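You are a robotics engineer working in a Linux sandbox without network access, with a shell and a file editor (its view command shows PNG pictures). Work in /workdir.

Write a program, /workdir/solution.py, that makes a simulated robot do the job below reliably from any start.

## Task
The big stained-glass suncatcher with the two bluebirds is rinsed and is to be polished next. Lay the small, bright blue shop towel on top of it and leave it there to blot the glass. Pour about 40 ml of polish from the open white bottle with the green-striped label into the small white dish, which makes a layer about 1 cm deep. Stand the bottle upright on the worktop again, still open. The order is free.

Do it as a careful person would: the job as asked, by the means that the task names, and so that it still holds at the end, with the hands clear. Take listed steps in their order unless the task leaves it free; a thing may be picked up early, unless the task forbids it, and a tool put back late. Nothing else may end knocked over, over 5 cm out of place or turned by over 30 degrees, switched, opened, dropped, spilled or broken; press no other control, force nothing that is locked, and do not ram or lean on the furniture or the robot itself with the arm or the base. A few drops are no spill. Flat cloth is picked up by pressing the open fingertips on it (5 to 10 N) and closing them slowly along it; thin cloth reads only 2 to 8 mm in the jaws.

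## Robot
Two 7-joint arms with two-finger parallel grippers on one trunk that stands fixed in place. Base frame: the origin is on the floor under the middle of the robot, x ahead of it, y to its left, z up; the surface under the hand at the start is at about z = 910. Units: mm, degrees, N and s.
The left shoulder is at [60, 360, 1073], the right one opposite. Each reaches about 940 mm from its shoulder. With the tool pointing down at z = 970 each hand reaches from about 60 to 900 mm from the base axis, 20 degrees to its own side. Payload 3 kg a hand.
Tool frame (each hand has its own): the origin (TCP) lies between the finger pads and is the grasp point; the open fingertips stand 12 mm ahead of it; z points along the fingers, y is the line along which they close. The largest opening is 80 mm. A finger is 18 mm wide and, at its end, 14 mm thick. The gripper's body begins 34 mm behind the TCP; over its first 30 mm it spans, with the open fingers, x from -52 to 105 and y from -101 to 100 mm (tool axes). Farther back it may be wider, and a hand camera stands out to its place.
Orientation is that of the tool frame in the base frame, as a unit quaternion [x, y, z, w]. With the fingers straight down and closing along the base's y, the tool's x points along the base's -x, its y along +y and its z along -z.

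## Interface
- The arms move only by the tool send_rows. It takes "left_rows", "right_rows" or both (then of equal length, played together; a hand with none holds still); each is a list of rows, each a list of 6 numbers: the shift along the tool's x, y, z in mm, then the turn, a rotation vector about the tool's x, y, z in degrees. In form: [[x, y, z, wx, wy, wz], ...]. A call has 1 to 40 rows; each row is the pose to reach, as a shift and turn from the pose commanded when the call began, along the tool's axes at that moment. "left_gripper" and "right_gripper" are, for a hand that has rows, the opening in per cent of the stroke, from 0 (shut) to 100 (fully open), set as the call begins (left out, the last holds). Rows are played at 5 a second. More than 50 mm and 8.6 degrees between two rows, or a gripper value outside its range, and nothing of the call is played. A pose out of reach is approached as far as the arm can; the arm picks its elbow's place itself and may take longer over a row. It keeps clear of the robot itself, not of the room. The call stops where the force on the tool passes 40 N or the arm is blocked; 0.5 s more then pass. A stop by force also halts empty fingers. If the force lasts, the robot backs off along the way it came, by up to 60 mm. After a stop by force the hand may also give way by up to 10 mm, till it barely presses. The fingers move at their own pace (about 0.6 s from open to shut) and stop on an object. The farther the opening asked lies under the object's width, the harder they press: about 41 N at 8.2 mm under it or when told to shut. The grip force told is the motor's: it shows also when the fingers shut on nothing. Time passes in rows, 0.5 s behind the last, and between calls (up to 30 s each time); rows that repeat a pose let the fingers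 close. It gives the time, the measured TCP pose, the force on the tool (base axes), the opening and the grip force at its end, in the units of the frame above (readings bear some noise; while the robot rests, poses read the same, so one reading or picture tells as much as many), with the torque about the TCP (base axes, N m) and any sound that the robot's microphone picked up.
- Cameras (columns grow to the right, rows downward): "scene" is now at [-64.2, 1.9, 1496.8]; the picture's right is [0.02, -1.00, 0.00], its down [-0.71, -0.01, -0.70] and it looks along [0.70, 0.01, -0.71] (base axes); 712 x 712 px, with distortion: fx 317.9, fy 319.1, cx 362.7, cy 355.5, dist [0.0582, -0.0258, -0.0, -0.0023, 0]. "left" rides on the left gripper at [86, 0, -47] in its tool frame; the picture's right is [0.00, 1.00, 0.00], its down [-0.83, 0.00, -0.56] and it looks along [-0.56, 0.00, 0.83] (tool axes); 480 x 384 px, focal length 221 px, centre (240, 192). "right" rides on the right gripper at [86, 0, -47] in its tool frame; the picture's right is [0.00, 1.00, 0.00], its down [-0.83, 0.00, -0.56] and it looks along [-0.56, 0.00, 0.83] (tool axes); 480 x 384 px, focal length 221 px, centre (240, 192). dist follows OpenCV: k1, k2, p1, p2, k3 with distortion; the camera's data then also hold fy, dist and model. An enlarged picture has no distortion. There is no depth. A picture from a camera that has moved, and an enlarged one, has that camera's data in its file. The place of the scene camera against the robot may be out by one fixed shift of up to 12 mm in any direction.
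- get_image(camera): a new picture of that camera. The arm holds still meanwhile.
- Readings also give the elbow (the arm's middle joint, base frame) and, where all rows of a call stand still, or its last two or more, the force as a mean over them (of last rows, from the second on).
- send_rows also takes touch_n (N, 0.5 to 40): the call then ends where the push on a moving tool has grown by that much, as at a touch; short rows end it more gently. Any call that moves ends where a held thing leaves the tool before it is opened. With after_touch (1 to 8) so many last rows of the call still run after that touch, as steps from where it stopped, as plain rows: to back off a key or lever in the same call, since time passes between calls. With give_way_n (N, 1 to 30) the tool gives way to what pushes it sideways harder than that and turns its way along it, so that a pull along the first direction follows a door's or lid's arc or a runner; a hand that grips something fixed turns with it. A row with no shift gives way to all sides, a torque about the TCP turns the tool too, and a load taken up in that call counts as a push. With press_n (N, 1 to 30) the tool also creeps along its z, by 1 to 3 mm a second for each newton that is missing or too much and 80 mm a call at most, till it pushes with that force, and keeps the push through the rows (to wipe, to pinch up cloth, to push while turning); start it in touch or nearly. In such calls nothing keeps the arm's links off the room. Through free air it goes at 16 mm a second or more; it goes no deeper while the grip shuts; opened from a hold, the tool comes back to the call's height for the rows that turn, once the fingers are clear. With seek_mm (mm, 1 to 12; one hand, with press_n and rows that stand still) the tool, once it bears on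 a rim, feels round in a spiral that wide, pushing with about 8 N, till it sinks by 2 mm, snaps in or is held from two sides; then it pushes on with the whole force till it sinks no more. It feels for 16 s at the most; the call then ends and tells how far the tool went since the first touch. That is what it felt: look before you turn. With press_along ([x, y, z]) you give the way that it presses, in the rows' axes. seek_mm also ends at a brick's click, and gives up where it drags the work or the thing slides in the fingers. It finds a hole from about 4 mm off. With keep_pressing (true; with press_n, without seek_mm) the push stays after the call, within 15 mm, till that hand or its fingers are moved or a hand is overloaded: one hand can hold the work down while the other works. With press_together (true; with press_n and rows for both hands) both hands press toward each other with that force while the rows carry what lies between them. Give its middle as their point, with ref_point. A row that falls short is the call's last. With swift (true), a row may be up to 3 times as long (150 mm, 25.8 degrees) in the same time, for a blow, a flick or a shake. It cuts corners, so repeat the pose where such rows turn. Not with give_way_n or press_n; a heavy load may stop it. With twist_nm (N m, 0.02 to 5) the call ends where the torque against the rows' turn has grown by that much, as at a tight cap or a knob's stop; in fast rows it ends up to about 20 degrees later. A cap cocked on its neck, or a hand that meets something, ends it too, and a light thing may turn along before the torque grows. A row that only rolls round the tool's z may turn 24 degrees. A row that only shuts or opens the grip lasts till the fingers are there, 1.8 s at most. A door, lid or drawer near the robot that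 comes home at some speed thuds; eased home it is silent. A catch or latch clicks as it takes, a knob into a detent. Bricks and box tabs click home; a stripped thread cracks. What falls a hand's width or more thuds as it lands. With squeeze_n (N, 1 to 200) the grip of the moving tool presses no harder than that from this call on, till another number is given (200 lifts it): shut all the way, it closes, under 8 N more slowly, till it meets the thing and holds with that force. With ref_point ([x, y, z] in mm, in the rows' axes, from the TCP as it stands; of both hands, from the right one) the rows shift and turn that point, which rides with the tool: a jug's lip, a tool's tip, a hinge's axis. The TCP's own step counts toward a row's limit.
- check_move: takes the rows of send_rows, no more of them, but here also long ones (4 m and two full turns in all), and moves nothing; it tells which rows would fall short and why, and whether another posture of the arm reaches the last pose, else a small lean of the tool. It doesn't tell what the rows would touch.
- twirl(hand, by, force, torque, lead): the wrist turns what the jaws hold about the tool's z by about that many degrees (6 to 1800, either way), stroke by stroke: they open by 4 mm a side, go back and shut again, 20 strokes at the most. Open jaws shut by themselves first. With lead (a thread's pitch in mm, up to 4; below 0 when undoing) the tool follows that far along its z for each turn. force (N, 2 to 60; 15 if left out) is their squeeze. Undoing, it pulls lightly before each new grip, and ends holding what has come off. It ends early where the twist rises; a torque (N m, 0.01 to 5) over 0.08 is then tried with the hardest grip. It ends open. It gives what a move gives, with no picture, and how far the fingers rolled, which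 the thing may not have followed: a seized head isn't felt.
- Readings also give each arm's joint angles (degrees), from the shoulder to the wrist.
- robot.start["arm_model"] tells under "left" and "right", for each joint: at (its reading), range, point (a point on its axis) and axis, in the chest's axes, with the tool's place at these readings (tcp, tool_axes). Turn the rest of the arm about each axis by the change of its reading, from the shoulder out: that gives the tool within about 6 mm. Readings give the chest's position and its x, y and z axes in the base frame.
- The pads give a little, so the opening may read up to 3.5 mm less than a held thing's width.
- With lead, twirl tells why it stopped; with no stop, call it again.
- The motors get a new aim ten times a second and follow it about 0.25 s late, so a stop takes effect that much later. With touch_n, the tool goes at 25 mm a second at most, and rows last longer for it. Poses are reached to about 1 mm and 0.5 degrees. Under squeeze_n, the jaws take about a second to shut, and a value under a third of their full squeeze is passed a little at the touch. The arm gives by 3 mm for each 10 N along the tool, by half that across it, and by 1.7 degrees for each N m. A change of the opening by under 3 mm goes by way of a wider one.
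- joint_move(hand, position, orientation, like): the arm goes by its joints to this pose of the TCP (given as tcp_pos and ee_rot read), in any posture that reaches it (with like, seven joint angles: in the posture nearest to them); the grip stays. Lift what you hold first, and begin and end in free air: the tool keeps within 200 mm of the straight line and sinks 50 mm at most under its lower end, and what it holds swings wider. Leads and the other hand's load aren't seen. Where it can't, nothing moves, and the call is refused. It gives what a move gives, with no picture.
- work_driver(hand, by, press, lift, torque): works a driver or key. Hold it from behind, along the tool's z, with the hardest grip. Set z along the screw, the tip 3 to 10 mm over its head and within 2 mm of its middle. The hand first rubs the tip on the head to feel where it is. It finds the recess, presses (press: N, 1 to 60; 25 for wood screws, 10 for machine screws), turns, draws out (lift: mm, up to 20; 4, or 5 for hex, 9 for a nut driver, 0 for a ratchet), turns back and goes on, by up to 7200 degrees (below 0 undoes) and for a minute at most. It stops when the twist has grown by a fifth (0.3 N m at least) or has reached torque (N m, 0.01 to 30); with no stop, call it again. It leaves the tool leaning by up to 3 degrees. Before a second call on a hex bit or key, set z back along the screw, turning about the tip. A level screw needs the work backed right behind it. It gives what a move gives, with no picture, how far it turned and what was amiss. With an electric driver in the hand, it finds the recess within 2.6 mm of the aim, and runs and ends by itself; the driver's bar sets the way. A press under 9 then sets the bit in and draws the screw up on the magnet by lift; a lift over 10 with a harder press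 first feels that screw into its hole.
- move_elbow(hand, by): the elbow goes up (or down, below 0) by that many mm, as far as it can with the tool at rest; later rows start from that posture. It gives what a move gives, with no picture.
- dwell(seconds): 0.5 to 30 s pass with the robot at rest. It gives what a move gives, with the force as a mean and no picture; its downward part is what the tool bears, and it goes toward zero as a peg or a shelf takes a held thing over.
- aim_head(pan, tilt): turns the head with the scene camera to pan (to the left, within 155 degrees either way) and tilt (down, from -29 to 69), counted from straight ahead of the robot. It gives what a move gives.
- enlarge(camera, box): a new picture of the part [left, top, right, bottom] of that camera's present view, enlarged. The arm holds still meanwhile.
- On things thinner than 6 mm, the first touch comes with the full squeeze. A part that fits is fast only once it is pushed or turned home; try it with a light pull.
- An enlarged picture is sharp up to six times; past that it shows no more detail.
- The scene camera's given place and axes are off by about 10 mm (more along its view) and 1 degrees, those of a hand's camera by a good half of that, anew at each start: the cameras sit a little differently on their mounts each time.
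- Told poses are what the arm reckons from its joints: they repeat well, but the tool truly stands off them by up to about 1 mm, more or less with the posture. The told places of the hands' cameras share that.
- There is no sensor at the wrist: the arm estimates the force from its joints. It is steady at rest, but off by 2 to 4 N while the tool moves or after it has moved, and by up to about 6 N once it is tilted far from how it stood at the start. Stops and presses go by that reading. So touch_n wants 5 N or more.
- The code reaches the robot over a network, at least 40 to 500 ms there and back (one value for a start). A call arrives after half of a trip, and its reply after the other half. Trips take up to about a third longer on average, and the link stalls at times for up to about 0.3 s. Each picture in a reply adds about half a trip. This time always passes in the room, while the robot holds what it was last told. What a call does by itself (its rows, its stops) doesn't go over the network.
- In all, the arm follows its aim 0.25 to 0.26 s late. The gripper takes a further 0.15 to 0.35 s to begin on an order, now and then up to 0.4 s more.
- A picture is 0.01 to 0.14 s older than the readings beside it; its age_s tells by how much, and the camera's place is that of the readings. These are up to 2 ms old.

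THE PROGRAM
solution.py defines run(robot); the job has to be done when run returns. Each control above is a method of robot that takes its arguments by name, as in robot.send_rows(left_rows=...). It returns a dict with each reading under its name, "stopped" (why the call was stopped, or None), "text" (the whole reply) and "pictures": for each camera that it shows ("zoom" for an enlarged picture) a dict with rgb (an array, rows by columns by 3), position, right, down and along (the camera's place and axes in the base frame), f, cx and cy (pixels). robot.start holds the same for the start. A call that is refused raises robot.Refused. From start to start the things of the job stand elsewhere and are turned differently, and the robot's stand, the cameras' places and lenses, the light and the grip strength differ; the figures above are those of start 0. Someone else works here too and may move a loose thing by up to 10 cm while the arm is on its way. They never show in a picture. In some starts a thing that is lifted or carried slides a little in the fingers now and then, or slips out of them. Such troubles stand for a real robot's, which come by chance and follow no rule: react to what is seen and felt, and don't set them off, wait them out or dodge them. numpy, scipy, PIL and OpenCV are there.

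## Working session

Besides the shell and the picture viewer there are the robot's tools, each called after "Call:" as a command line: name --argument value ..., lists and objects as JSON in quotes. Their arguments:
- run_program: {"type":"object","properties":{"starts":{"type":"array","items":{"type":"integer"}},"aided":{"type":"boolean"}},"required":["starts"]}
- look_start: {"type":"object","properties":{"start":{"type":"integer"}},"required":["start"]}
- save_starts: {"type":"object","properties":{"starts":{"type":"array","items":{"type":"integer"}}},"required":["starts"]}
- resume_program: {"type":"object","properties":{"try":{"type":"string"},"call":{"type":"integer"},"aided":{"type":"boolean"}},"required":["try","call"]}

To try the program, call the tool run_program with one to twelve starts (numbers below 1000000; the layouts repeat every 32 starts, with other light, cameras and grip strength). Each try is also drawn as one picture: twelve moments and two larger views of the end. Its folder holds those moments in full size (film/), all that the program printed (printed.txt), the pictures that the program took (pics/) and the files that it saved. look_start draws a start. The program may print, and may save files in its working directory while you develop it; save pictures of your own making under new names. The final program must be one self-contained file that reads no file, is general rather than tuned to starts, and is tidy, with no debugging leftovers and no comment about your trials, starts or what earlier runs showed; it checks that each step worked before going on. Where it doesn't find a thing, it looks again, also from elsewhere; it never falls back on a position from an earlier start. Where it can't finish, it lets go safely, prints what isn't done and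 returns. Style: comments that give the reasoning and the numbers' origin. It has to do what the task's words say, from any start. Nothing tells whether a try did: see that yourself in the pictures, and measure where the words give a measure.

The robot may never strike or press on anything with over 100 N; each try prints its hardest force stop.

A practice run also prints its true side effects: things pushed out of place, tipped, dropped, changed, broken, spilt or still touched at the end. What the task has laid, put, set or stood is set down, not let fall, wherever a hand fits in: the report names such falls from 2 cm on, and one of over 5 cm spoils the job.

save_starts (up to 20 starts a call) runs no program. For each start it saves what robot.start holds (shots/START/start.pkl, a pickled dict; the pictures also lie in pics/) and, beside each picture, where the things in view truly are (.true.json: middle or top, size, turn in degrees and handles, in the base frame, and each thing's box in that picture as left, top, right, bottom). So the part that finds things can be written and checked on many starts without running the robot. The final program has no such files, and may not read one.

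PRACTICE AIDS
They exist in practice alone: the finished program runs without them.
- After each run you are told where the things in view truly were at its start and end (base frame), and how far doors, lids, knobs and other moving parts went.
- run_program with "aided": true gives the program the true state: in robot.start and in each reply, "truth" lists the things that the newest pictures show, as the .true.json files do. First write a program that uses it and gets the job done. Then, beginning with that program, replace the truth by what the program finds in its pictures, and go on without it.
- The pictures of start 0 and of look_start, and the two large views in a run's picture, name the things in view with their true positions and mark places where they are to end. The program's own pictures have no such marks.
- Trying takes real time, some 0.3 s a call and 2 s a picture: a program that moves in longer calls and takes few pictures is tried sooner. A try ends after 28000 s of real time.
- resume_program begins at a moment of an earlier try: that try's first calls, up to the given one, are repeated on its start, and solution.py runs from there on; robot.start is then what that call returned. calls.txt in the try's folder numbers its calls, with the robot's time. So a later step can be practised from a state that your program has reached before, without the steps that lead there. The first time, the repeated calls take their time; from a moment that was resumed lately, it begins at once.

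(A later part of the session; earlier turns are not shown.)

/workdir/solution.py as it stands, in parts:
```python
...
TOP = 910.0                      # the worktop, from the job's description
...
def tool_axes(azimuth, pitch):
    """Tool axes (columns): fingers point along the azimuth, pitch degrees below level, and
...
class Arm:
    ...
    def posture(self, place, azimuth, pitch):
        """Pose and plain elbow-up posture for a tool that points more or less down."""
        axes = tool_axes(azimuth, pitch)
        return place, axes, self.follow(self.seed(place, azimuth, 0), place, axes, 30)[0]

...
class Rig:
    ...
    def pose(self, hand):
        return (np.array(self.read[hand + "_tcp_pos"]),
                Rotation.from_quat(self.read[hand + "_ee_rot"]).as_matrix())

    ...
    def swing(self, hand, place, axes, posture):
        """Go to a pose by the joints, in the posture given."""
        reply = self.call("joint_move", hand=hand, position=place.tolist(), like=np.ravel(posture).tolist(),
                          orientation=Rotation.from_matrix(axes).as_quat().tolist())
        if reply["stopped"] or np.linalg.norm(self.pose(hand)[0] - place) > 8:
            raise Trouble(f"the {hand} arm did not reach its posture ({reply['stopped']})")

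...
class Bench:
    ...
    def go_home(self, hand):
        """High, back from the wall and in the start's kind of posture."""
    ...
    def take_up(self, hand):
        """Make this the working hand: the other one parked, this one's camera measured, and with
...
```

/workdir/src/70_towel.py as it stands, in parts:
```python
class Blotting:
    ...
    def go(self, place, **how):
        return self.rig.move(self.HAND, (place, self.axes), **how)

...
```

```bash
cd /workdir && cat src/30_see.py
```

```text
# ---------------------------------------------------------------- finding things

# The bottle and the dish, as measured in calibrated close-ups.
BOTTLE_R, BOTTLE_H, BODY_H = 26.0, 148.0, 100.0
NECK_R, MOUTH_R = 12.6, 11.2     # outside and inside
RING_R, RING_H = 15.5, 131.3     # the green ring under the neck
DISH_R, DISH_H = 45.0, 46.0
DISH_FLOOR, DISH_INNER_R = 8.2, 37.5


def ramp(value, low, high):
    return np.clip((value - low) / (high - low), 0, 1).astype(np.float32)


def colour_maps(view):
    """Per pixel, from 0 to 1: label green, and anything but the brown granite (blue over red is
    about 0.35 on it and 0.9 on white). Ratios, and differences of the logarithm "light", do not
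    depend on the exposure."""
    r, g, b = np.moveaxis(cv2.GaussianBlur(view.rgb, None, 0.7) + 6, -1, 0)
    green = ramp((g - r) / (g + r), 0.0, 0.25) * ramp(g / b, 0.85, 1.0)
    return {"green": green, "pale": ramp(b / r, 0.45, 0.75) * ramp(r + g + b, 70, 130), "light": np.log(b)}


def arc(colour, radius, height, first, last, inward, upward=0.0):
    """An edge on a round thing, from angle first to last (0 faces the camera). The colour lies
    on its side toward (inward, upward) and not on the other."""
    return colour, np.array([(radius, height, a, -inward, upward) for a in np.linspace(first, last, 16)])


def flanks(colour, radius, low, high):
    return colour, np.array([(radius, z, a, -1, 0) for z in np.linspace(low, high, 8) for a in (-82, 82)])


RING_EDGES = [arc("green", RING_R, RING_H, -90, 90, 1), arc("green", NECK_R, RING_H + 1.5, -55, 55, -1)]
MOUTH_EDGES = RING_EDGES + [arc("light", MOUTH_R, BOTTLE_H, 60, 300, -1)]
BODY_EDGES = [flanks("pale", BOTTLE_R, 5, 100), arc("pale", BOTTLE_R - 0.5, 2, -70, 70, 1),
              arc("green", BOTTLE_R, 95, -65, 65, 0, -1), arc("green", BOTTLE_R, 81, -65, 65, 0, 1)]
BOTTLE_EDGES = MOUTH_EDGES + BODY_EDGES
RIM_EDGES = [arc("light", DISH_R, DISH_H - 1, first, first + 70, 1) for first in (70, 145, 220)]
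DISH_EDGES = RIM_EDGES + [arc("pale", DISH_R, DISH_H - 1, 70, 290, 1), arc("pale", 41.5, 1, -70, 70, 1)]


def edge_scores(view, maps, edges, feet, axis, reach):
    """How well a round thing standing on each of the feet explains the picture: the mean colour
    step over its edges, taken reach mm to either side. No point counts for more than 1, so a
    few strong edges cannot outvote the rest; points that are out of sight count as 0."""
    axis = np.broadcast_to(axis, feet.shape)[:, None]
    toward = view.place - feet[:, None]
    toward = unit(toward - axis * (toward * axis).sum(-1, keepdims=True))
    across = np.cross(axis, toward)
    total = 0
    for colour, table in edges:
        radius, height, angle, outward, upward = table.T[:, :, None]
        out = toward * np.cos(np.radians(angle)) + across * np.sin(np.radians(angle))
        points, step = feet[:, None] + radius * out + height * axis, reach * (outward * out + upward * axis)
        contrast = view.sample(maps[colour], points + step) - view.sample(maps[colour], points - step)
        total = total + np.tanh(2 * np.nan_to_num(contrast)).mean(1)
    return total / len(edges)


def standing_places(view, edges, middle, half):
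    """The likeliest places (best first, with their scores) of a round thing on the worktop."""
    maps = colour_maps(view)
    grid = level_grid(middle, half, 5.0, TOP)
    scores = np.array([edge_scores(view, maps, edges, row, UP, 5.0) for row in grid], np.float32)
    peaks = scores == cv2.dilate(scores, np.ones((13, 13), np.uint8))
    order = np.argsort(-scores[peaks])[:4]
    return list(zip(grid[peaks][order], scores[peaks][order]))


def settle(view, edges, place, half):
    """Place, within about half of the one given, where the edges fit best, and that fit."""
    maps = colour_maps(view)
    pixel = view.depth(place + 60 * UP) / view.matrix[0, 0]
    fits = []
    for span, step, reach in ((half, 2.0, 3.0), (3.0, 0.5, 1.5), (1.0, 0.2, 0.5)):
        feet = level_grid(place, span, step, TOP).reshape(-1, 3)
        scores = edge_scores(view, maps, edges, feet, UP, max(reach, 1.2 * pixel))
        place = feet[scores.argmax()]
        fits.append(scores.max())
    return place, fits[1]


def neck_slide(view, place, axes):
    """How far the held bottle has slid (the arguments of Hold) when the tool has this pose, and
    how well that fits. It may also sit a little to one side, between the pads."""
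    maps = colour_maps(view)

    def fit(hold, offsets, reach):
        feet = place + (hold.foot + offsets @ [hold.axis, hold.front, [0, 1, 0]]) @ axes.T
        return edge_scores(view, maps, MOUTH_EDGES, feet, axes @ hold.axis, reach)

    offsets = np.mgrid[-36:6:1.5, -18:18:1.5, -2:3:2].reshape(3, -1).T
    up, forward, side = offsets[fit(Hold(), offsets, 1.0).argmax()]
    x = np.array([up, forward, 0, side])
    for reach in (1.0, 0.6, 0.3):
        best = minimize(lambda x: -fit(Hold(*x[:3]), np.array([[0, 0, x[3]]]), reach)[0], x, method="Nelder-Mead",
                        options={"initial_simplex": x + np.eye(5, 4) * [reach, reach, 5 * reach, reach], "xatol": 0.02})
        x = best.x
    return x[:3], -best.fun


def polish_depth(view, dish):
    """Depth of the layer in the dish: the polish is lighter than the wall, so its edge is the
    greatest step in light that runs level along the far wall."""
    heights = np.arange(DISH_FLOOR - 4, DISH_FLOOR + 24, 0.1)
    wall = DISH_INNER_R * heading(azimuth_of(dish - view.place) + np.arange(-55, 55.1, 0.5))
    strip = view.sample(colour_maps(view)["light"], dish + wall + heights[:, None, None] * UP)
    seen = np.isfinite(strip[heights > DISH_FLOOR]).all(0)
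    if seen.sum() < 40:
        raise Trouble("the dish's far wall is hidden")
    steps = -gaussian_filter1d(strip[:, seen], 6, axis=0, order=1)
    profile = np.nan_to_num(steps).mean(1)
    NOTE("depth", seen.sum(), round(heights[profile.argmax()], 1), round(profile.max() * 15, 2))
    return heights[profile.argmax()] - DISH_FLOOR


def from_above(view, middle, half, z, step=2.0):
    """The view redrawn as a map of the level plane at z: its points, and red, green and blue."""
    grid = level_grid(middle, half, step, z)
    rgb = np.nan_to_num(view.sample(cv2.GaussianBlur(view.rgb, None, 0.6), grid))
    return grid, np.moveaxis(rgb + 4, -1, 0)


def blobs(mask, grid):
    """Points of each connected patch of the mask, largest first."""
    count, labels = cv2.connectedComponents(mask.astype(np.uint8), connectivity=4)
    return sorted((grid[labels == k] for k in range(1, count)), key=len, reverse=True)


class Towel:
    """Outline of the towel as seen from above."""

    def __init__(self, points, step):
        self.points, self.area = points, len(points) * step ** 2
        self.middle = points.mean(0)
        _, _, angle = cv2.minAreaRect(points[:, :2].astype(np.float32))
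        self.azimuth = (angle + 45) % 90 - 45        # of the sides that run away from the robot

    def extent(self, direction):
        """From where to where it reaches along a direction, counted from its middle."""
        return np.percentile((self.points - self.middle) @ direction, [1, 99])


def find_towel(view, middle, half, z):
    """The largest patch of bright sky blue, if it has a towel's size. The wings of the birds and
    the towel's mirror image in the wall are under half as bright, the blue bowl has less green."""
    grid, (r, g, b) = from_above(view, middle, half, z)
    blue = (b > 1.6 * r) & (b > 1.1 * g) & (g > 0.42 * b) & (g > 1.25 * r)
    if blue.sum() < 500:
        return None
    mask = (blue & (b > 0.5 * np.percentile(b[blue], 90))).astype(np.uint8)
    mask = cv2.morphologyEx(mask, cv2.MORPH_CLOSE, np.ones((3, 3), np.uint8))
    found = blobs(cv2.morphologyEx(mask, cv2.MORPH_OPEN, np.ones((7, 7), np.uint8)), grid)
    towel = Towel(found[0], 2.0) if found else None
    return towel if towel and 6000 < towel.area < 45000 else None


def find_heart(view, middle, half, z):
    """The red heart between the bluebirds' beaks, which is the suncatcher's middle: a small red
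    patch with dark blue glass on opposite sides of it."""
    grid, (r, g, b) = from_above(view, middle, half, z)
    navy = grid[(b > 1.4 * r) & (b > 1.15 * g) & (b > 16)]
    best, best_score = None, 800.0
    for patch in blobs((r > 2.4 * g) & (r > 1.8 * b) & (b > 0.8 * g) & (r > 40), grid):
        if not 100 < 4 * len(patch) < 1200:          # it measures about 28 by 28 mm
            continue
        offsets = navy - patch.mean(0)
        offsets = offsets[np.abs(np.linalg.norm(offsets, axis=1) - 135) < 65]
        sides = offsets @ circle(1, 12).T > 70
        score = 4.0 * np.minimum(sides[:, :6].sum(0), sides[:, 6:].sum(0)).max()
        if score > best_score:
            best, best_score = patch.mean(0), score
    return best


def outline(foot, radius, height):
    """Points round an upright cylinder, for framing a close-up."""
    return np.concatenate([foot + circle(radius, 12), foot + circle(radius, 12) + height * UP])
```

```bash
cd /workdir && cat src/40_plan.py src/60_job.py src/70_towel.py
```

```text
# ---------------------------------------------------------------- planning the pour

GRIP_H = 83.0        # above the foot: on the straight body, with the camera clear of the mouth
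GRIP_PITCH = 15.0    # steeper, the bottle's shoulder would meet the gripper's body
CARRY_H = 24.0       # under the foot while carrying: low, yet over the 16 mm cap
STAND_OFF = 92.0     # from the dish's middle to the upright bottle: both radii and 20 mm
# Stations (back, up) of the hand on its way to the bottle; at the first it clears the bottle
# even when it swings.
STATIONS = ((90, 240), (90, 130), (90, 10), (45, 0), (0, 0))
LOOK_TILT = 30.0     # at this tilt the camera sees over the mouth into the dish
MOST_TILT = 92.0     # a little past level; the bottle's belly then keeps only about 40 ml


class Hold:
    """How the bottle sits in the hand, in tool axes. The pads leave it three ways to slide: its
    ring goes up and forward, and it leans forward about the ring."""

    def __init__(self, up=0.0, forward=0.0, lean=0.0):
        front, _, axis = tool_axes(0, GRIP_PITCH)
        ring = (1 + forward) * front + (RING_H - GRIP_H + up) * axis
        self.pitch = GRIP_PITCH - lean               # of the tool, when the bottle is upright
        self.front, _, self.axis = tool_axes(0, self.pitch)
        self.foot = ring - RING_H * self.axis
        self.lip = self.foot + BOTTLE_H * self.axis + NECK_R * self.front

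    def is_firm(self):
        """Whether the 18 mm pads still lie on the straight body, near its middle line."""
        height, ahead = -self.foot @ self.axis, self.foot @ self.front
        return height < BODY_H - 9 and abs(ahead) < 6 and abs(self.pitch - GRIP_PITCH) < 4

    def outline(self):
        """Points round the upper part of the bottle, 1 mm outside it."""
        round_it = circle(1, 24) @ [self.front, [0, 1, 0], self.axis]
        return np.concatenate([self.foot + (radius + 1) * round_it + height * self.axis for radius, height in
                               ((NECK_R, BOTTLE_H), (RING_R, RING_H), (BOTTLE_R, BODY_H), (BOTTLE_R, 0))])

    def upright(self, foot, azimuth):
        """Tool pose that holds the bottle upright with its foot there."""
        axes = tool_axes(azimuth, self.pitch)
        return foot - axes @ self.foot, axes

    def tilted(self, dish, azimuth, tilt):
        """Tool pose that holds the bottle tilted toward the dish. The lip first draws back to let
        the camera see, then comes in to 7 mm short of the middle, as a slow stream falls nearly
        straight. It sinks as far as the foot's edge allows, and at most to where the bottle's
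        belly is 12 mm over the rim."""
        axes, a = tool_axes(azimuth, self.pitch + tilt), np.radians(tilt)
        height = max(CARRY_H + BOTTLE_H * np.cos(a) + (BOTTLE_R - NECK_R) * np.sin(a), DISH_H + 32)
        short = np.interp(tilt, [0, LOOK_TILT, 60], [STAND_OFF - NECK_R, 100, 7])
        return at_height(dish, TOP + height) - short * heading(azimuth) - axes @ self.lip, axes

    def carried(self, bottle, dish, grasp, pour, share):
        """Tool pose at a share of the way from the bottle's place to beside the dish: straight up
        to the circle of STAND_OFF round the dish, then along it."""
        away = (bottle - dish) * [1, 1, 0]
        round_by = wrap(pour + 180 - azimuth_of(away))
        free = np.degrees(np.arccos(min(STAND_OFF / np.linalg.norm(away), 1)))
        first = np.clip(round_by, -free, free)
        join = STAND_OFF * heading(azimuth_of(away) + first)
        line = np.linalg.norm(join - away, axis=-1) + 1e-6
        gone = share * (line + STAND_OFF * np.radians(np.abs(round_by - first)))
        along = np.sign(round_by) * np.degrees(np.maximum(gone - line, 0) / STAND_OFF)
        place = (STAND_OFF * heading(azimuth_of(away) + first + along)
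                 + (away - join) * np.maximum(1 - gone / line, 0)[..., None])
        return self.upright(at_height(dish + place, TOP + CARRY_H), grasp + share * (pour - grasp))

    def station(self, bottle, azimuth, back, up):
        return self.upright(at_height(bottle, TOP + up) - back * heading(azimuth), azimuth)

    def whole_way(self, bottle, dish, grasp, pour):
        """Tool poses from the first station to the steepest tilt that a pour may need."""
        stations = ((90, 240), (90, 185), (90, 130), (90, 70), (90, 10), (45, 0), (0, 0))
        return ([self.station(bottle, grasp, *s) for s in stations]
                + [self.carried(bottle, dish, grasp, pour, s) for s in np.linspace(0, 1, 13)]
                + [self.tilted(dish, pour, t) for t in (*range(10, 90, 10), MOST_TILT)])


def parked(arm):
    """Pose and posture out of the way: high, to the side, and short of the tap."""
    return arm.posture(np.array([380.0, arm.side * 620.0, 1330.0]), 180, 90)


def room_gap(balls, radii):
    """Gap to the worktop, to the row of things along the back wall (they begin 780 mm out) and
    to the tap's side of the sink (from 560 mm out, over 340 mm to the right)."""
    x, y, z = np.moveaxis(balls, -1, 0)
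    return (np.minimum.reduce([np.maximum(z - TOP, 220 - x), 780 - x, np.maximum(560 - x, y + 340)]) - radii).min(1)


def plan_pours(arms, hand, bottle, dish):
    """Ways (score, hand, grasp azimuth, pour azimuth, first posture) to do the pour with this
    hand, best first. Each is followed backward from the pour, where the tool points down and a
    posture is easy to guess. The score is the smallest margin on the way, 1 being ample."""
    arm, other = arms[hand], arms[HANDS[hand == "left"]]
    pour, swing, swivel = (g.ravel() for g in np.meshgrid(
        np.arange(-180, 180, 15.0), np.arange(-90, 91, 18.0), np.arange(-60, 61, 20.0)))
    grasp = pour + swing
    way = Hold().whole_way(bottle, dish, grasp, pour)[::-1]
    q, reached = arm.follow(arm.seed(dish, pour, swivel), *way[0], 25)
    other_balls, radii = other.balls(parked(other)[2]), Arm.RADII
    dish_ball = at_height(dish, TOP + 10)[None, None]
    score = np.where(reached, 1.2, -9.0)
    for place, axes in way:
        live = np.flatnonzero(score > -0.5)
        if not len(live):
            return []
        new, reached = arm.follow(q[live], place[live], axes[live])
        balls = arm.balls(new)
        score[live] = np.minimum.reduce([
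            score[live], np.where(reached, 9, -9), arm.joint_room(new) / 25,
            2 - np.abs(new - q[live]).max(1) / 20,                       # no whip near a singular posture
            (balls[:, 5:7, 2].mean(1) - arm.shoulder[2]) / 120,          # elbow up
            room_gap(balls[:, 5:12], radii[5:12]) / 50,
            gap_between(balls[:, 7:], radii[7:], balls[:, :5], radii[:5]) / 70,
            gap_between(balls[:, 5:], radii[5:], other_balls, radii) / 70,
            0.6 + gap_between(balls[:, 8:14], radii[8:14], dish_ball, np.array([DISH_R])) / 30])
        q[live] = new
    # Among equals: little turning, and the bottle not carried out over the worktop's front edge.
    nearest = np.min([(place + axes @ Hold().foot)[:, 0] for place, axes in way[10:23]], 0)
    score -= np.abs(swing) / 600 + np.maximum(min(bottle[0], dish[0], 330) - nearest, 0) / 300
    return [(score[k], hand, grasp[k], pour[k], q[k]) for k in np.argsort(-score)[:40] if score[k] > -0.5]



# ---------------------------------------------------------------- the job

class Bench:
    """What both tasks share: parking, camera checks and looking round."""

    def __init__(self, robot):
        self.rig = Rig(robot)
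        self.checked = set()         # cameras whose mount has been measured
        self.home = set(HANDS)       # hands in the start's kind of posture, from which rows lead anywhere

    def go_home(self, hand):
        """High, back from the wall and in the start's kind of posture."""
        rig, arm = self.rig, self.rig.arms[hand]
        if hand in self.home:
            place, axes = rig.pose(hand)
            rig.move(hand, (np.array([min(place[0], 430), place[1], max(place[2], 1260)]), axes))
        else:
            rig.swing(hand, *arm.posture(np.array([400.0, arm.side * 170.0, 1280.0]), 180, 90))
            self.home.add(hand)

    def park(self, *hands):
        for hand in hands:
            place, axes, _ = parked(self.rig.arms[hand])
            if np.linalg.norm(self.rig.pose(hand)[0] - place) > 10:
                self.go_home(hand)
                self.rig.move(hand, (place, axes), grip=100)

    def aim(self, hand, target, azimuth, pitch, height):
        """Point the hand's camera at the target from that height over the worktop."""
        axes = tool_axes(azimuth, pitch)
        along = axes @ CAMERA_ALONG
        self.rig.move(hand, (target + along * (TOP + height - target[2]) / along[2] - axes @ CAMERA_AT, axes))
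        return self.rig.look(hand)

    def take_up(self, hand):
        """Make this the working hand: the other one parked, this one's camera measured, and with
        the first the scene camera. A mount may be out by 10 mm, more than the grips allow."""
        rig, side = self.rig, self.rig.arms[hand].side
        self.park(HANDS[hand == "left"])
        if hand not in self.checked:
            self.park(hand)
            middle = np.array([450.0, 190.0 + side * 110, TOP])
            scene = rig.close_up(rig.look("scene"), level_grid(middle, 240, 240, TOP))
            # Turns show the mount's shift across the view, heights the shift along it, steps its roll.
            shots = ((0, -40, 0, 60, 400), (0, 60, 70, 72, 300), (0, -60, -70, 72, 300), (90, 0, 0, 88, 265))
            views = [self.aim(hand, middle + [dx, side * dy, 0], 180 + side * turned, pitch, height)
                     for dx, dy, turned, pitch, height in shots]
            rig.fix[hand], scene_fix = fit_mounts(views, scene, middle)
            NOTE("fix", hand, rig.fix[hand], scene_fix)
            if "scene" not in self.checked:
                rig.fix["scene"] = scene_fix
            self.checked.update((hand, "scene"))
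        self.go_home(hand)

    def search(self, name, finder, spots):
        """Ask the finder in the scene camera's view, then in the hands' views of the spots."""
        if "scene" not in self.checked:
            self.take_up("right")
        self.park(*HANDS)
        found = finder(self.rig.look("scene"))
        for x, y in spots:
            if found is None:
                hand = HANDS[y < 100]
                self.take_up(hand)
                found = finder(self.aim(hand, np.array([x, y, TOP]), 180, 60 if x < 600 else 95, 380))
        if found is None:
            raise Trouble(f"the {name} was not found")
        return found


class Blotting:
    """Pinch the towel near its front edge and drape it over the suncatcher, with the right hand,
    which is on the sink's side."""

    NAME = "laying the towel on the suncatcher"
    HAND = "right"
    GLASS = TOP + 15.0               # the suncatcher's top
    READY = np.array([500.0, -170.0, 1230.0])

    def __init__(self, bench):
        self.bench, self.rig = bench, bench.rig
        self.heart = self.towel = self.axes = None

    def go(self, place, **how):
        return self.rig.move(self.HAND, (place, self.axes), **how)

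    def is_done(self):
        """Look for both things; does the towel lie open, with the heart well inside its edges?"""
        bench, middle = self.bench, np.array([700.0, -100.0, TOP])
        spots = ((700, -200), (800, 50), (500, -100))
        self.towel = bench.search("towel", lambda view: find_towel(view, middle, 400, self.GLASS), spots)
        if self.heart is None:
            self.heart = bench.search("suncatcher", lambda view: find_heart(view, middle, 400, self.GLASS), spots)
        else:
            bench.park(*HANDS)
            self.sight_heart(self.rig.look("scene"))
        NOTE("done?", self.towel.middle, self.towel.area, self.heart)
        return self.towel.area > 9000 and np.linalg.norm(self.towel.middle - self.heart) < 45

    def reach_out(self):
        """Leaning forward keeps the wrist off the back wall and adds reach. Where less will do, the
        wrist stays bent, and so free to turn, over the nearer suncatcher."""
        arm = self.rig.arms[self.HAND]
        pitch = np.interp(np.linalg.norm((self.pinch_point() - arm.shoulder)[:2]), [800, 890, 940], [72, 60, 45])
        self.axes = tool_axes(0, pitch)
        self.bench.take_up(self.HAND)
        self.bench.home.discard(self.HAND)
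        self.rig.swing(self.HAND, *arm.posture(self.READY, 0, pitch))

    def sight_heart(self, view):
        """Take the heart's place from this view, unless the towel hides it."""
        heart = find_heart(view, self.heart, 300, self.GLASS)
        NOTE("heart", heart)
        if heart is not None:
            self.heart = heart

    def sight_towel(self):
        self.towel = find_towel(KEEP(self, "towel", self.rig.look(self.HAND)), self.towel.middle, 300, TOP + 12)
        if self.towel is None:
            raise Trouble("the towel is not where it was")
        NOTE("towel", self.towel.middle, self.towel.area)

    def pinch_point(self):
        """20 mm inside the front edge and 20 mm right of the middle, away from the cup beside it;
        but not on the suncatcher's right half, which hangs over the sink and might tip."""
        points, y = self.towel.points, self.towel.middle[1] - 20
        y = max(y, min(self.heart[1] + 30, np.percentile(points[:, 1], 85)))
        return np.array([np.percentile(points[np.abs(points[:, 1] - y) < 15, 0], 1) + 20, y, TOP])

    def pick_up(self):
        """Pinch a fold and lift it. Returns the pinch's offset from the towel's middle."""
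        rig = self.rig
        self.go(at_height(self.towel.middle, TOP + 200) - [100, 0, 0])
        self.sight_towel()
        for _ in range(3):
            pinch = self.pinch_point()
            # An opening of 44 mm gathers a ridge that is stiff enough to hold the cloth out level.
            self.go(pinch + [-20, 0, 120], grip=55)
            self.sight_towel()
            if np.linalg.norm(self.pinch_point() - pinch) < 15:
                break
        pinch = self.pinch_point()
        self.go(pinch + 55 * UP, mm=20)
        # The force reading drifts as the arm moves, so a touch above the cloth is tried again.
        for _ in range(3):
            if not self.go(pinch + 6 * UP, mm=5, touch=6) or rig.pose(self.HAND)[0][2] < TOP + 40:
                break
        NOTE("touch", rig.pose(self.HAND)[0])
        rig.grip(self.HAND, 0)
        place = rig.pose(self.HAND)[0]
        for by, mm in (([-5, 0, 40], 8), ([-30, 0, 100], 12), ([-60, 0, 150], 15)):
            self.go(place + by, mm=mm)
        self.check_pinch()
        return (pinch - self.towel.middle) * [1, 1, 0]

    def check_pinch(self):
        NOTE("pinch", self.rig.opening(self.HAND))
        if self.rig.opening(self.HAND) < 0.8:        # the fold reads about 2 mm
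            raise Trouble("the towel is not in the fingers")

    def lay(self, offset):
        """The fold leaves a flap hanging on each side. Sweeping to the right as the long left one
        lands, then back for the short one, spreads both. The cloth ends 10 mm short of the pinch."""
        rig = self.rig
        self.go(at_height(self.heart + offset, self.GLASS) + [10, 55, 150], mm=15)
        self.check_pinch()
        self.sight_heart(rig.look(self.HAND))
        end = at_height(self.heart + offset, self.GLASS) + [10, 0, 0]
        for y, z in ((55, 110), (50, 85), (15, 65), (-15, 50)):
            self.go(end + [0, y, z], mm=8)
        self.go(end + 22 * UP, mm=5, touch=6)
        rig.grip(self.HAND, 45)
        self.go(end + [-25, 0, 70], mm=8)

    def withdraw(self):
        """Open, draw back and up, and return to the start's posture."""
        rig, hand = self.rig, self.HAND
        if hand not in self.bench.home:
            place = rig.pose(hand)[0]
            self.go(np.array([place[0] - 30, place[1], max(place[2], TOP + 200)]), grip=100)
            self.go(self.READY)
            self.bench.go_home(hand)

    def attempt(self):
        self.reach_out()
        self.lay(self.pick_up())
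```

```bash
cd /workdir && cat src/80_pour.py src/90_run.py dbg.py
```

```text
class Pouring:
    """Take the bottle from the side, pour in portions, measuring each, and stand it down again."""

    NAME = "pouring the polish and standing the bottle up again"
    WANTED = 40.0
    ML_PER_MM = 4.0                  # the job says that 40 ml are about 1 cm deep
    ML_PER_DEGREE = 7.0              # near level: a surface of 112 by 48 mm turns about the neck

    def __init__(self, bench):
        self.bench, self.rig = bench, bench.rig
        self.bottle = self.dish = self.hand = None
        self.hold = None                             # None while the fingers are open
        self.station = None                          # how many STATIONS the hand has gone down
        self.share = self.tilt = 0.0                 # how far the bottle is along its way
        self.next_tilt = 82.0                        # under 40 ml unless the bottle is over 60 % full
        self.poured = 0.0

    # ---- looking

    def look(self):
        """The hand camera's view without the held bottle."""
        place, axes = self.rig.pose(self.hand)
        return self.rig.look(self.hand).hide(place + self.hold.outline() @ axes.T if self.hold else None)

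    def sight(self, view, edges, size, middle, half):
        """Foot of the bottle or the dish near middle, confirmed in a close-up; None if not there."""
        for place, score in standing_places(view, edges, middle, half):
            # Beyond 750 mm stand the other bottles and bowls, and no arm could pour there.
            if score > 0.2 and place[0] < 750:
                near = self.rig.close_up(view, outline(place, size[0] + 20, size[1] + 15))
                place, fit = settle(near, edges, place, 10)
                NOTE("sight", view.camera, size, place, round(score, 2), round(fit, 2))
                KEEP(self, "sight", near, size=size, place=place, fit=fit, score=score)
                if fit > 0.45:
                    return place
        return None

    def sight_bottle(self, view, middle, half):
        return self.sight(view, BOTTLE_EDGES, (BOTTLE_R, BOTTLE_H), middle, half)

    def sight_dish(self, view, middle, half):
        return self.sight(view, DISH_EDGES, (DISH_R, DISH_H), middle, half)

    def has_enough(self):
        return self.poured > self.WANTED - 3

    def is_done(self):
        """Look for both things, which also shows that the bottle stands upright."""
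        middle, spots = np.array([450.0, 300.0, TOP]), ((400, 300), (400, 620), (420, 0))
        self.bottle = self.bench.search("standing bottle", lambda view: self.sight_bottle(view, middle, 550), spots)
        self.dish = self.bench.search("dish", lambda view: self.sight_dish(view, middle, 550), spots)
        return self.has_enough()

    # ---- taking the bottle

    def choose_way(self):
        """Bring a hand to the first station of a way that the robot itself finds free."""
        rig, bench = self.rig, self.bench
        plans = [plan for hand in HANDS for plan in plan_pours(rig.arms, hand, self.bottle, self.dish)]
        tried = []
        for score, hand, grasp, pour, posture in sorted(plans, key=lambda plan: -plan[0]):
            if any(hand == h and pour == p and np.abs(posture - q).max() < 25 for h, p, q in tried):
                continue
            tried.append((hand, pour, posture))
            NOTE("plan", round(score, 2), hand, grasp, pour, posture)
            bench.take_up(hand)
            self.hand, self.grasp, self.pour = hand, grasp, pour
            way = Hold().whole_way(self.bottle, self.dish, grasp, pour)
            bench.home.discard(hand)
            try:
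                rig.swing(hand, *way[0], posture)
                if rig.reachable(hand, way[1:]):
                    return
            except Trouble as why:
                print("Trying another way:", why)
            if len(tried) == 8:
                break
        raise Trouble("no arm has a free way to pour")

    def go_to_station(self, number):
        back, up = STATIONS[number]
        self.station = number
        self.rig.move(self.hand, Hold().station(self.bottle, self.grasp, back, up), mm=15 if up < 50 else 35, grip=100)

    def approach(self):
        """Close in on the bottle station by station, finding it anew from each."""
        planned = self.bottle
        for number in range(len(STATIONS) - 1):
            self.go_to_station(number)
            seen = self.sight_bottle(self.look(), self.bottle, 130)
            if seen is None or np.linalg.norm(seen - planned) > 30:
                raise Trouble("the bottle is not where it was")
            self.bottle = seen
        self.go_to_station(len(STATIONS) - 1)

    def take(self, foot):
        """With the open fingers round the bottle: centre them, grip and lift. The picture of it
        gripped but still standing is the zero for slides; that cancels the camera's last error."""
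        rig, hand = self.rig, self.hand
        foot, fit = settle(self.look(), MOUTH_EDGES, foot, 10)
        NOTE("last look", foot, fit)
        if fit < 0.4:
            raise Trouble("the bottle is not between the fingers")
        rig.move(hand, Hold().upright(foot, self.azimuth()), mm=5)
        rig.grip(hand, 0)
        self.zero = self.slide = self.measure_slide()
        if self.zero is None:
            raise Trouble("the bottle is not seen in the grip")
        self.hold = Hold()
        rig.move(hand, self.pose_at(self.share, 0), mm=6)

    def measure_slide(self):
        if self.rig.opening(self.hand) < 20:         # narrower even than the neck
            self.hold = None
            raise Trouble("the bottle is not in the fingers")
        slide, fit = neck_slide(KEEP(self, "hold", self.rig.look(self.hand)), *self.rig.pose(self.hand))
        NOTE("slide", slide, round(fit, 2), self.rig.opening(self.hand), TRUE(self))
        return slide if fit > 0.35 else None

    def holds_firmly(self):
        """Bring the hold up to date, and tell whether it is good to go on with. Not for steep
        tilts: the mouth is then in shadow, and its edge too faint to show the lean."""
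        slide = self.measure_slide()
        if slide is None:
            return False
        # Readings scatter by 0.5 mm and 0.5 degrees, which would unsettle the portions.
        if np.abs(slide - self.slide).max() > 1.5:
            self.slide, self.hold = slide, Hold(*(slide - self.zero))
        return self.hold.is_firm()

    def stand(self, within=2.0):
        """Lower the upright bottle where it is, and open if it is felt to land within so many mm
        of the worktop. Returns the foot's place; None if the bottle is still held."""
        rig, hand, azimuth = self.rig, self.hand, self.azimuth()
        place, axes = rig.pose(hand)
        foot = place + axes @ self.hold.foot
        rig.move(hand, self.hold.upright(foot, azimuth), deg=2)
        # The force reading drifts as the arm moves, so an early touch may be none: go on twice.
        for retries in (2, 1, 0):
            if not rig.move(hand, self.hold.upright(at_height(foot, TOP - 6), azimuth), mm=2.5, touch=7):
                break
            place, axes = rig.pose(hand)
            gap = (place + axes @ self.hold.foot)[2] - TOP
            NOTE("down", round(gap, 1), rig.read[hand + "_wrist_force"], TRUE(self))
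            if gap < (2.0 if retries else within):
                rig.grip(hand, 100)
                self.hold = None
                return at_height(foot, TOP)
        rig.move(hand, self.pose_at(self.share, 0), mm=6)
        return None

    def secure(self):
        """If the upright bottle has slid too far, stand it down and grip it anew."""
        for _ in range(4):
            if self.holds_firmly():
                return
            print("The bottle slid in the fingers; gripping it anew.")
            foot = self.stand()
            if foot is None:
                return
            self.rig.move(self.hand, Hold().upright(foot, self.azimuth()), mm=6)
            self.take(foot)

    # ---- carrying and pouring

    def azimuth(self):
        return self.grasp + self.share * (self.pour - self.grasp)

    def pose_at(self, share, tilt):
        if tilt > 0:
            return self.hold.tilted(self.dish, self.pour, tilt)
        return self.hold.carried(self.bottle, self.dish, self.grasp, self.pour, np.array(share))

    def carry_to(self, goal):
        """In legs of about 70 mm, so that a bottle that has slipped is not dragged far."""
        places = [self.pose_at(share, 0)[0] for share in np.linspace(self.share, goal, 9)]
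        legs = int(np.linalg.norm(np.diff(places, axis=0), axis=1).sum() / 70) + 1
        for share in np.linspace(self.share, goal, legs + 1)[1:]:
            self.secure()
            seen = self.sight_dish(self.rig.look("scene"), self.dish, 130) if goal else None
            if seen is not None:                     # the arm may hide it; it is found for sure later
                self.follow_dish(seen)
            shares, self.share = np.linspace(self.share, share, 4)[1:], share
            self.rig.move(self.hand, *[self.pose_at(s, 0) for s in shares], mm=12, deg=4)

    def tilt_to(self, tilt, step=3.0):
        tilts = np.linspace(self.tilt, tilt, int(abs(tilt - self.tilt) / step) + 2)[1:]
        self.tilt = tilt
        self.rig.move(self.hand, *[self.pose_at(1, t) for t in tilts], mm=15)

    def follow_dish(self, seen):
        if np.linalg.norm(seen - self.dish) > 30:
            raise Trouble("the dish is not where it was")
        self.dish = seen

    def gauge(self):
        """Draw back, find the dish exactly, and read how many ml it holds."""
        self.tilt_to(LOOK_TILT)
        self.rig.call("dwell", seconds=2.0)          # for the ripples to die
        if not self.holds_firmly():
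            self.tilt_to(0)
            self.secure()
            self.tilt_to(LOOK_TILT)
        view = KEEP(self, "gauge", self.look())
        seen = self.sight_dish(view, self.dish, 130)
        if seen is None:
            raise Trouble("the dish is not in sight")
        near = KEEP(self, "near", self.rig.close_up(view, outline(seen, DISH_R + 8, DISH_H)))
        seen, fit = settle(near, RIM_EDGES, seen, 4)
        self.follow_dish(seen)
        self.poured = max(polish_depth(near, seen), 0) * self.ML_PER_MM
        NOTE("GAUGE", round(self.poured, 1))

    def dose(self):
        """At a given tilt the flow ends by itself once the level inside has sunk to the neck, so
        a portion is set by its tilt. Each aims a little short, as the renewed start of the flow
        adds about 2 ml, and at 30 ml at most, as the first few ml do not show."""
        self.gauge()
        while not self.has_enough():
            before, hold = self.poured, self.hold
            self.tilt_to(self.next_tilt - 10)
            self.tilt_to(self.next_tilt, step=0.7)   # slowly, or the polish would slop out
            self.rig.call("dwell", seconds=8.0)
            NOTE("GAUGE at", round(self.next_tilt, 1))
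            self.gauge()
            if self.has_enough() or self.hold is not hold:
                continue                             # after a slide that tilt has not truly been tried
            least = 0.8 if self.poured < before + 1 else 0.1
            self.next_tilt += np.clip((self.WANTED - self.poured - 2) / self.ML_PER_DEGREE, least, 4.5)
            self.check_supply()

    def check_supply(self):
        if self.next_tilt > MOST_TILT:
            raise Trouble(f"the bottle gives no more; the dish holds about {self.poured:.0f} ml")

    # ---- putting it back

    def put_back(self):
        """Stand the bottle where it stood; if the worktop is not felt there, further along its
        way; and at last wherever it lands, which is better than holding on."""
        if self.tilt > 0:
            self.tilt_to(0)
        for share, within in ((0.0, 2.0), (0.5, 2.0), (0.0, np.inf)):
            if share != self.share:
                self.carry_to(share)
            self.holds_firmly()
            if self.stand(within) is not None:
                return
        raise Trouble("no place was found to stand the bottle")

    def withdraw(self):
        """Put the bottle down, draw the open fingers off it level, and rise as they came."""
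        rig, hand = self.rig, self.hand
        if self.hold:
            self.put_back()
        if self.station is not None:
            rig.grip(hand, 100)
            place, axes = rig.pose(hand)
            back, up = STATIONS[0]
            if self.tilt == 0:
                place = place - (back - STATIONS[self.station][0]) * heading(self.azimuth())
            self.station = None
            rig.move(hand, (place, axes), mm=15)
            rig.move(hand, (at_height(place, TOP + GRIP_H + up), axes))

    def attempt(self):
        self.check_supply()
        self.share = self.tilt = 0.0
        self.choose_way()
        self.approach()
        self.take(self.bottle)
        self.carry_to(1.0)
        self.secure()
        self.dose()


def persist(task, tries=5):
    """Work at a task until a fresh look shows it done, letting go and drawing back after each try."""
    for left in range(tries, -1, -1):
        try:
            try:
                if task.is_done():
                    return True
                if left:
                    task.attempt()
            finally:
                task.withdraw()
        except Trouble as why:
            print(f"While {task.NAME}: {why}.")
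    return False


def run(robot):
    bench = Bench(robot)
    towel, polish = Blotting(bench), Pouring(bench)
    persist(towel)
    # The towel is looked at again at the end, since it has to stay where it is.
    for task in (polish, towel):
        print("Done:" if persist(task) else "NOT DONE:", task.NAME)
    print(f"The dish holds about {polish.poured:.0f} ml.")
    try:
        bench.park(*HANDS)
    except Trouble as why:
        print(f"While parking: {why}.")


import pickle
_LOG=[]
def truth(rig,name):
    return next((t for t in rig.read.get('truth',[]) if t['name']==name),None)
def KEEP(task,tag,view,**k):
    rig=task.rig
    _LOG.append(dict(tag=tag,pic=view.picture,camera=view.camera,fix=rig.fix[view.camera].copy(),hidden=view.hidden,dish=getattr(task,'dish',None),read={a:b for a,b in rig.read.items() if a not in('pictures','text','arm_model')},**k))
    return view
def TRUE(task):
    t=truth(task.rig,'polish bottle')
    if not t: return ''
    pl,ax=task.rig.pose(task.hand); f,_,a=tool_axes(0,GRIP_PITCH); c=ax.T@(np.array(t['centre'])-pl)
    return 'true mid up/fwd %.1f %.1f tilt %s vs %.1f'%(c@a+GRIP_H-74,c@f-1,t.get('tilt'),np.degrees(np.arccos(np.clip((ax@a)[2],-1,1))))
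np.set_printoptions(precision=1,suppress=True,linewidth=170)
_F=[]
def NOTE(*a): _F.append(' '.join(str(x) for x in a))
_print=print
def print(*a): NOTE(*a); _print(*a)
_run=run
def run(robot):
    try: _run(robot)
    finally:
        pickle.dump(_LOG,open('log.pkl','wb')); open('notes.txt','w').write('\n'.join(_F)+'\n')
        _print(*[l[:28].replace('GAUGE ','') for l in _F if l.startswith(('GAUGE','plan'))],sep=' | ')
```

```bash
cd /workdir && python - <<'E'
import re
p='src/70_towel.py'; s=open(p).read()
s=s.replace('''        self.heart = self.towel = self.axes = None
''','''        self.heart = self.towel = None
        self.axes = None             # of the tool, while the hand is out at this task
''')
s=s.replace('''        self.axes = tool_axes(0, pitch)
        self.bench.take_up(self.HAND)
        self.bench.home.discard(self.HAND)
        self.rig.swing(self.HAND, *arm.posture(self.READY, 0, pitch))
''','''        self.bench.take_up(self.HAND)
        self.bench.home.discard(self.HAND)
        self.rig.swing(self.HAND, *arm.posture(self.READY, 0, pitch))
        self.axes = tool_axes(0, pitch)
''')
s=s.replace('''        rig, hand = self.rig, self.HAND
        if hand not in self.bench.home:
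            place = rig.pose(hand)[0]
            self.go(np.array([place[0] - 30, place[1], max(place[2], TOP + 200)]), grip=100)
            self.go(self.READY)
            self.bench.go_home(hand)
''','''        if self.axes is not None:
            place = self.rig.pose(self.HAND)[0]
            self.go(np.array([place[0] - 30, place[1], max(place[2], TOP + 200)]), grip=100)
            self.go(self.READY)
            self.axes = None
            self.bench.go_home(self.HAND)
''')
open(p,'w').write(s)
p='src/80_pour.py'; s=open(p).read()
s=s.replace('''        self.bottle = self.dish = self.hand = None
        self.hold = None                             # None while the fingers are open
''','''        self.bottle = self.dish = None
        self.hand = self.grasp = self.pour = None    # the way chosen: a hand and two azimuths
        self.hold = None                             # None while the fingers are open
        self.zero = self.slide = None                # neck_slide at the grip, and at the last change
''')
open(p,'w').write(s)
p='src/30_see.py'; s=open(p).read()
a=s.index('        _, _, angle = cv2.minAreaRect'); b=s.index('def find_towel')
s=s[:a]+'\n\n'+s[b:]
open(p,'w').write(s)
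E
grep -n "azimuth\b" src/70_towel.py; grep -n "extent" src/*.py; cat src/*.py dbg.py > solution.py && python -c "import solution" && sed -n '/^class Towel/,/^def find_towel/p' solution.py
```

```text
class Towel:
    """Outline of the towel as seen from above."""

    def __init__(self, points, step):
        self.points, self.area = points, len(points) * step ** 2
        self.middle = points.mean(0)


def find_towel(view, middle, half, z):
```

Call:
run_program --starts '[33,35,39]'

```text
start 33: the program ran to its end; ended at 251 s after 152 calls; force stops 0; side effects: none; picture: runs/021_start33/film.png
truly, at the start (base frame, mm): shop towel middle [861.0, -64.0, 919.0], its own corners [[791.0, 14.0, 916.0], [796.0, -148.0, 922.0], [934.0, -127.0, 937.0], [931.0, 10.0, 925.0]], 82% lying open; bluebird suncatcher middle [663.0, -282.0, 923.0], turned -88.0 degrees; polish bottle middle [277.0, -32.0, 984.0], turned -83.0 degrees; polish dish middle [298.0, 283.0, 933.0], turned -163.0 degrees; granite worktop top [580.0, 522.0, 910.0], turned -90.0 degrees; fresh paper towel middle [827.0, -200.0, 1393.0], its own corners [[808.0, -87.0, 1289.0], [808.0, -313.0, 1289.0], [895.0, -313.0, 1446.0], [895.0, -87.0, 1446.0]], 42% lying open; mixer tap spout middle [702.0, -475.0, 1188.0], turned to 0.0 degrees (shut 0.0, open 60.0); stained paper towel middle [640.0, 282.0, 911.0], its own corners [[504.0, 400.0, 910.0], [498.0, 172.0, 910.0], [776.0, 164.0, 911.0], [782.0, 392.0, 910.0]], 100% lying open; stained paper towel middle [635.0, 45.0, 911.0], its own corners [[493.0, 155.0, 910.0], [499.0, -72.0, 911.0], [777.0, -65.0, 912.0], [771.0, 162.0, 911.0]], 100% lying open; diamond suncatcher middle [923.0, 230.0, 1434.0], turned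 -90.0 degrees; heart suncatcher middle [543.0, 470.0, 912.0], turned -82.0 degrees; patina bottle cap middle [885.0, 237.0, 1053.0], turned -100.0 degrees; star suncatcher middle [697.0, 473.0, 912.0], turned -76.0 degrees
truly, at the end (base frame, mm): shop towel middle [657.0, -277.0, 934.0], its own corners [[575.0, -216.0, 938.0], [596.0, -349.0, 934.0], [735.0, -343.0, 928.0], [712.0, -195.0, 943.0]], 77% lying open; bluebird suncatcher middle [663.0, -282.0, 923.0], turned -88.0 degrees; polish bottle middle [277.0, -33.0, 984.0], turned -83.0 degrees; polish dish middle [298.0, 283.0, 933.0], turned -163.0 degrees; granite worktop top [580.0, 522.0, 910.0], turned -90.0 degrees; mixer tap spout middle [702.0, -475.0, 1188.0], turned to 0.0 degrees (shut 0.0, open 60.0); bottle cap middle [486.0, -808.0, 939.0], turned -152.0 degrees
truly, parts that move: mixer tap spout turns from 0 (shut) to 60 (open) degrees: 0 at the start, 0 to 0 on the way, 0 at the end; towel unit drawer slides from 0 (shut) to 475 (open) mm: 0 at the start, 0 to 0 on the way, 0 at the end; tap lever turns from 0 (shut) to 40 (open) degrees: 0 at the start, 0 to 0 on the way, 0 at the end; supply unit drawer slides from 0 (shut) to 475 (open) mm: 0 at the start, 0 to 0 on the way, 0 at the end
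Done: pouring the polish and standing the bottle up again
Done: laying the towel on the suncatcher
The dish holds about 37 ml.
plan 0.84 right 165.0 165.0  | 0.0 | at 82.0 | 0.0 | at 86.5 | 22.8 | at 88.7 | 37.2

start 35: the program ran to its end; ended at 249 s after 143 calls; force stops 0; side effects: none; picture: runs/021_start35/film.png
truly, at the start (base frame, mm): shop towel middle [861.0, -14.0, 919.0], its own corners [[791.0, 64.0, 916.0], [796.0, -98.0, 922.0], [934.0, -76.0, 937.0], [931.0, 60.0, 925.0]], 82% lying open; bluebird suncatcher middle [663.0, -232.0, 923.0], turned -88.0 degrees; polish bottle middle [325.0, 225.0, 984.0], turned -62.0 degrees; polish dish middle [367.0, 356.0, 933.0], turned 80.0 degrees; granite worktop top [580.0, 573.0, 910.0], turned -90.0 degrees; fresh paper towel middle [827.0, -150.0, 1393.0], its own corners [[809.0, -37.0, 1289.0], [808.0, -263.0, 1289.0], [895.0, -263.0, 1446.0], [895.0, -37.0, 1446.0]], 42% lying open; mixer tap spout middle [702.0, -425.0, 1188.0], turned to 0.0 degrees (shut 0.0, open 60.0); heart suncatcher middle [543.0, 520.0, 912.0], turned -82.0 degrees; polish bottle cap middle [350.0, 0.0, 918.0], turned -90.0 degrees; stained paper towel middle [635.0, 95.0, 911.0], its own corners [[493.0, 205.0, 910.0], [499.0, -22.0, 911.0], [777.0, -15.0, 912.0], [771.0, 212.0, 911.0]], 100% lying open; stained paper towel middle [640.0, 332.0, 911.0], its own corners [[504.0, 450.0, 910.0], [498.0, 222.0, 910.0], [776.0, 214.0, 911.0], [782.0, 442.0, 910.0]], 100% lying open
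truly, at the end (base frame, mm): shop towel middle [651.0, -227.0, 934.0], its own corners [[564.0, -175.0, 938.0], [595.0, -302.0, 933.0], [734.0, -286.0, 928.0], [699.0, -141.0, 944.0]], 77% lying open; bluebird suncatcher middle [663.0, -232.0, 923.0], turned -88.0 degrees; polish bottle middle [325.0, 226.0, 984.0], turned -62.0 degrees; polish dish middle [367.0, 356.0, 933.0], turned 80.0 degrees; granite worktop top [580.0, 573.0, 910.0], turned -90.0 degrees; mixer tap spout middle [702.0, -425.0, 1188.0], turned to 0.0 degrees (shut 0.0, open 60.0); bottle cap middle [486.0, -758.0, 939.0], turned -152.0 degrees
truly, parts that move: mixer tap spout turns from 0 (shut) to 60 (open) degrees: 0 at the start, 0 to 0 on the way, 0 at the end; towel unit drawer slides from 0 (shut) to 475 (open) mm: 0 at the start, 0 to 0 on the way, 0 at the end; tap lever turns from 0 (shut) to 40 (open) degrees: 0 at the start, 0 to 0 on the way, 0 at the end; supply unit drawer slides from 0 (shut) to 475 (open) mm: 0 at the start, 0 to 0 on the way, 0 at the end
Done: pouring the polish and standing the bottle up again
Done: laying the towel on the suncatcher
The dish holds about 40 ml.
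plan 0.81 right 135.0 135.0  | 1.6 | at 82.0 | 2.4 | at 86.5 | 22.0 | at 88.8 | 36.8 | at 89.0 | 39.6

start 39: the program ran to its end; ended at 422 s after 219 calls; force stops 0; side effects: none; picture: runs/021_start39/film.png
truly, at the start (base frame, mm): shop towel middle [911.0, -114.0, 919.0], its own corners [[841.0, -36.0, 916.0], [846.0, -198.0, 922.0], [984.0, -177.0, 937.0], [981.0, -40.0, 925.0]], 82% lying open; bluebird suncatcher middle [713.0, -332.0, 923.0], turned -88.0 degrees; polish bottle middle [338.0, 108.0, 984.0], turned 153.0 degrees; polish dish middle [331.0, 337.0, 933.0], turned 180.0 degrees; granite worktop top [630.0, 472.0, 910.0], turned -90.0 degrees; polish bottle cap middle [400.0, -100.0, 918.0], turned -90.0 degrees; stained paper towel middle [685.0, -5.0, 911.0], its own corners [[543.0, 105.0, 910.0], [549.0, -122.0, 911.0], [827.0, -115.0, 912.0], [821.0, 112.0, 911.0]], 100% lying open; heart suncatcher middle [593.0, 420.0, 912.0], turned -82.0 degrees; fresh paper towel middle [877.0, -250.0, 1393.0], its own corners [[858.0, -137.0, 1289.0], [858.0, -363.0, 1289.0], [945.0, -363.0, 1446.0], [945.0, -137.0, 1446.0]], 42% lying open; stained paper towel middle [690.0, 232.0, 911.0], its own corners [[554.0, 349.0, 910.0], [548.0, 122.0, 910.0], [826.0, 114.0, 911.0], [832.0, 342.0, 910.0]], 100% lying open; towel unit drawer middle [514.0, -20.0, 788.0], slid to 0.0 (shut 0.0, open 475.0); leaf suncatcher middle [619.0, 534.0, 912.0], turned -96.0 degrees; star suncatcher middle [747.0, 423.0, 912.0], turned -76.0 degrees; mixer tap spout middle [752.0, -525.0, 1188.0], turned to 0.0 degrees (shut 0.0, open 60.0)
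truly, at the end (base frame, mm): shop towel middle [712.0, -324.0, 933.0], its own corners [[636.0, -257.0, 946.0], [647.0, -397.0, 932.0], [786.0, -391.0, 919.0], [776.0, -250.0, 944.0]], 77% lying open; bluebird suncatcher middle [713.0, -332.0, 923.0], turned -88.0 degrees; polish bottle middle [338.0, 108.0, 984.0], turned 165.0 degrees; polish dish middle [331.0, 337.0, 933.0], turned 180.0 degrees; granite worktop top [630.0, 472.0, 910.0], turned -90.0 degrees; mixer tap spout middle [752.0, -525.0, 1188.0], turned to 0.0 degrees (shut 0.0, open 60.0)
truly, parts that move: towel unit drawer slides from 0 (shut) to 475 (open) mm: 0 at the start, 0 to 0 on the way, 0 at the end; mixer tap spout turns from 0 (shut) to 60 (open) degrees: 0 at the start, 0 to 0 on the way, 0 at the end; supply unit drawer slides from 0 (shut) to 475 (open) mm: 0 at the start, 0 to 0 on the way, 0 at the end; tap lever turns from 0 (shut) to 40 (open) degrees: 0 at the start, 0 to 0 on the way, 0 at the end
The bottle slid in the fingers; gripping it anew.
The bottle slid in the fingers; gripping it anew.
The bottle slid in the fingers; gripping it anew.
The bottle slid in the fingers; gripping it anew.
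Done: pouring the polish and standing the bottle up again
Done: laying the towel on the suncatcher
The dish holds about 39 ml.
plan 0.83 right 150.0 150.0  | 1.2 | at 82.0 | 0.0 | at 86.5 | 22.4 | at 86.5 | 23.2 | at 86.5 | 22.4 | at 86.5 | 28.0 | at 87.9 | 30.8 | at 89.0 | 38.8
```

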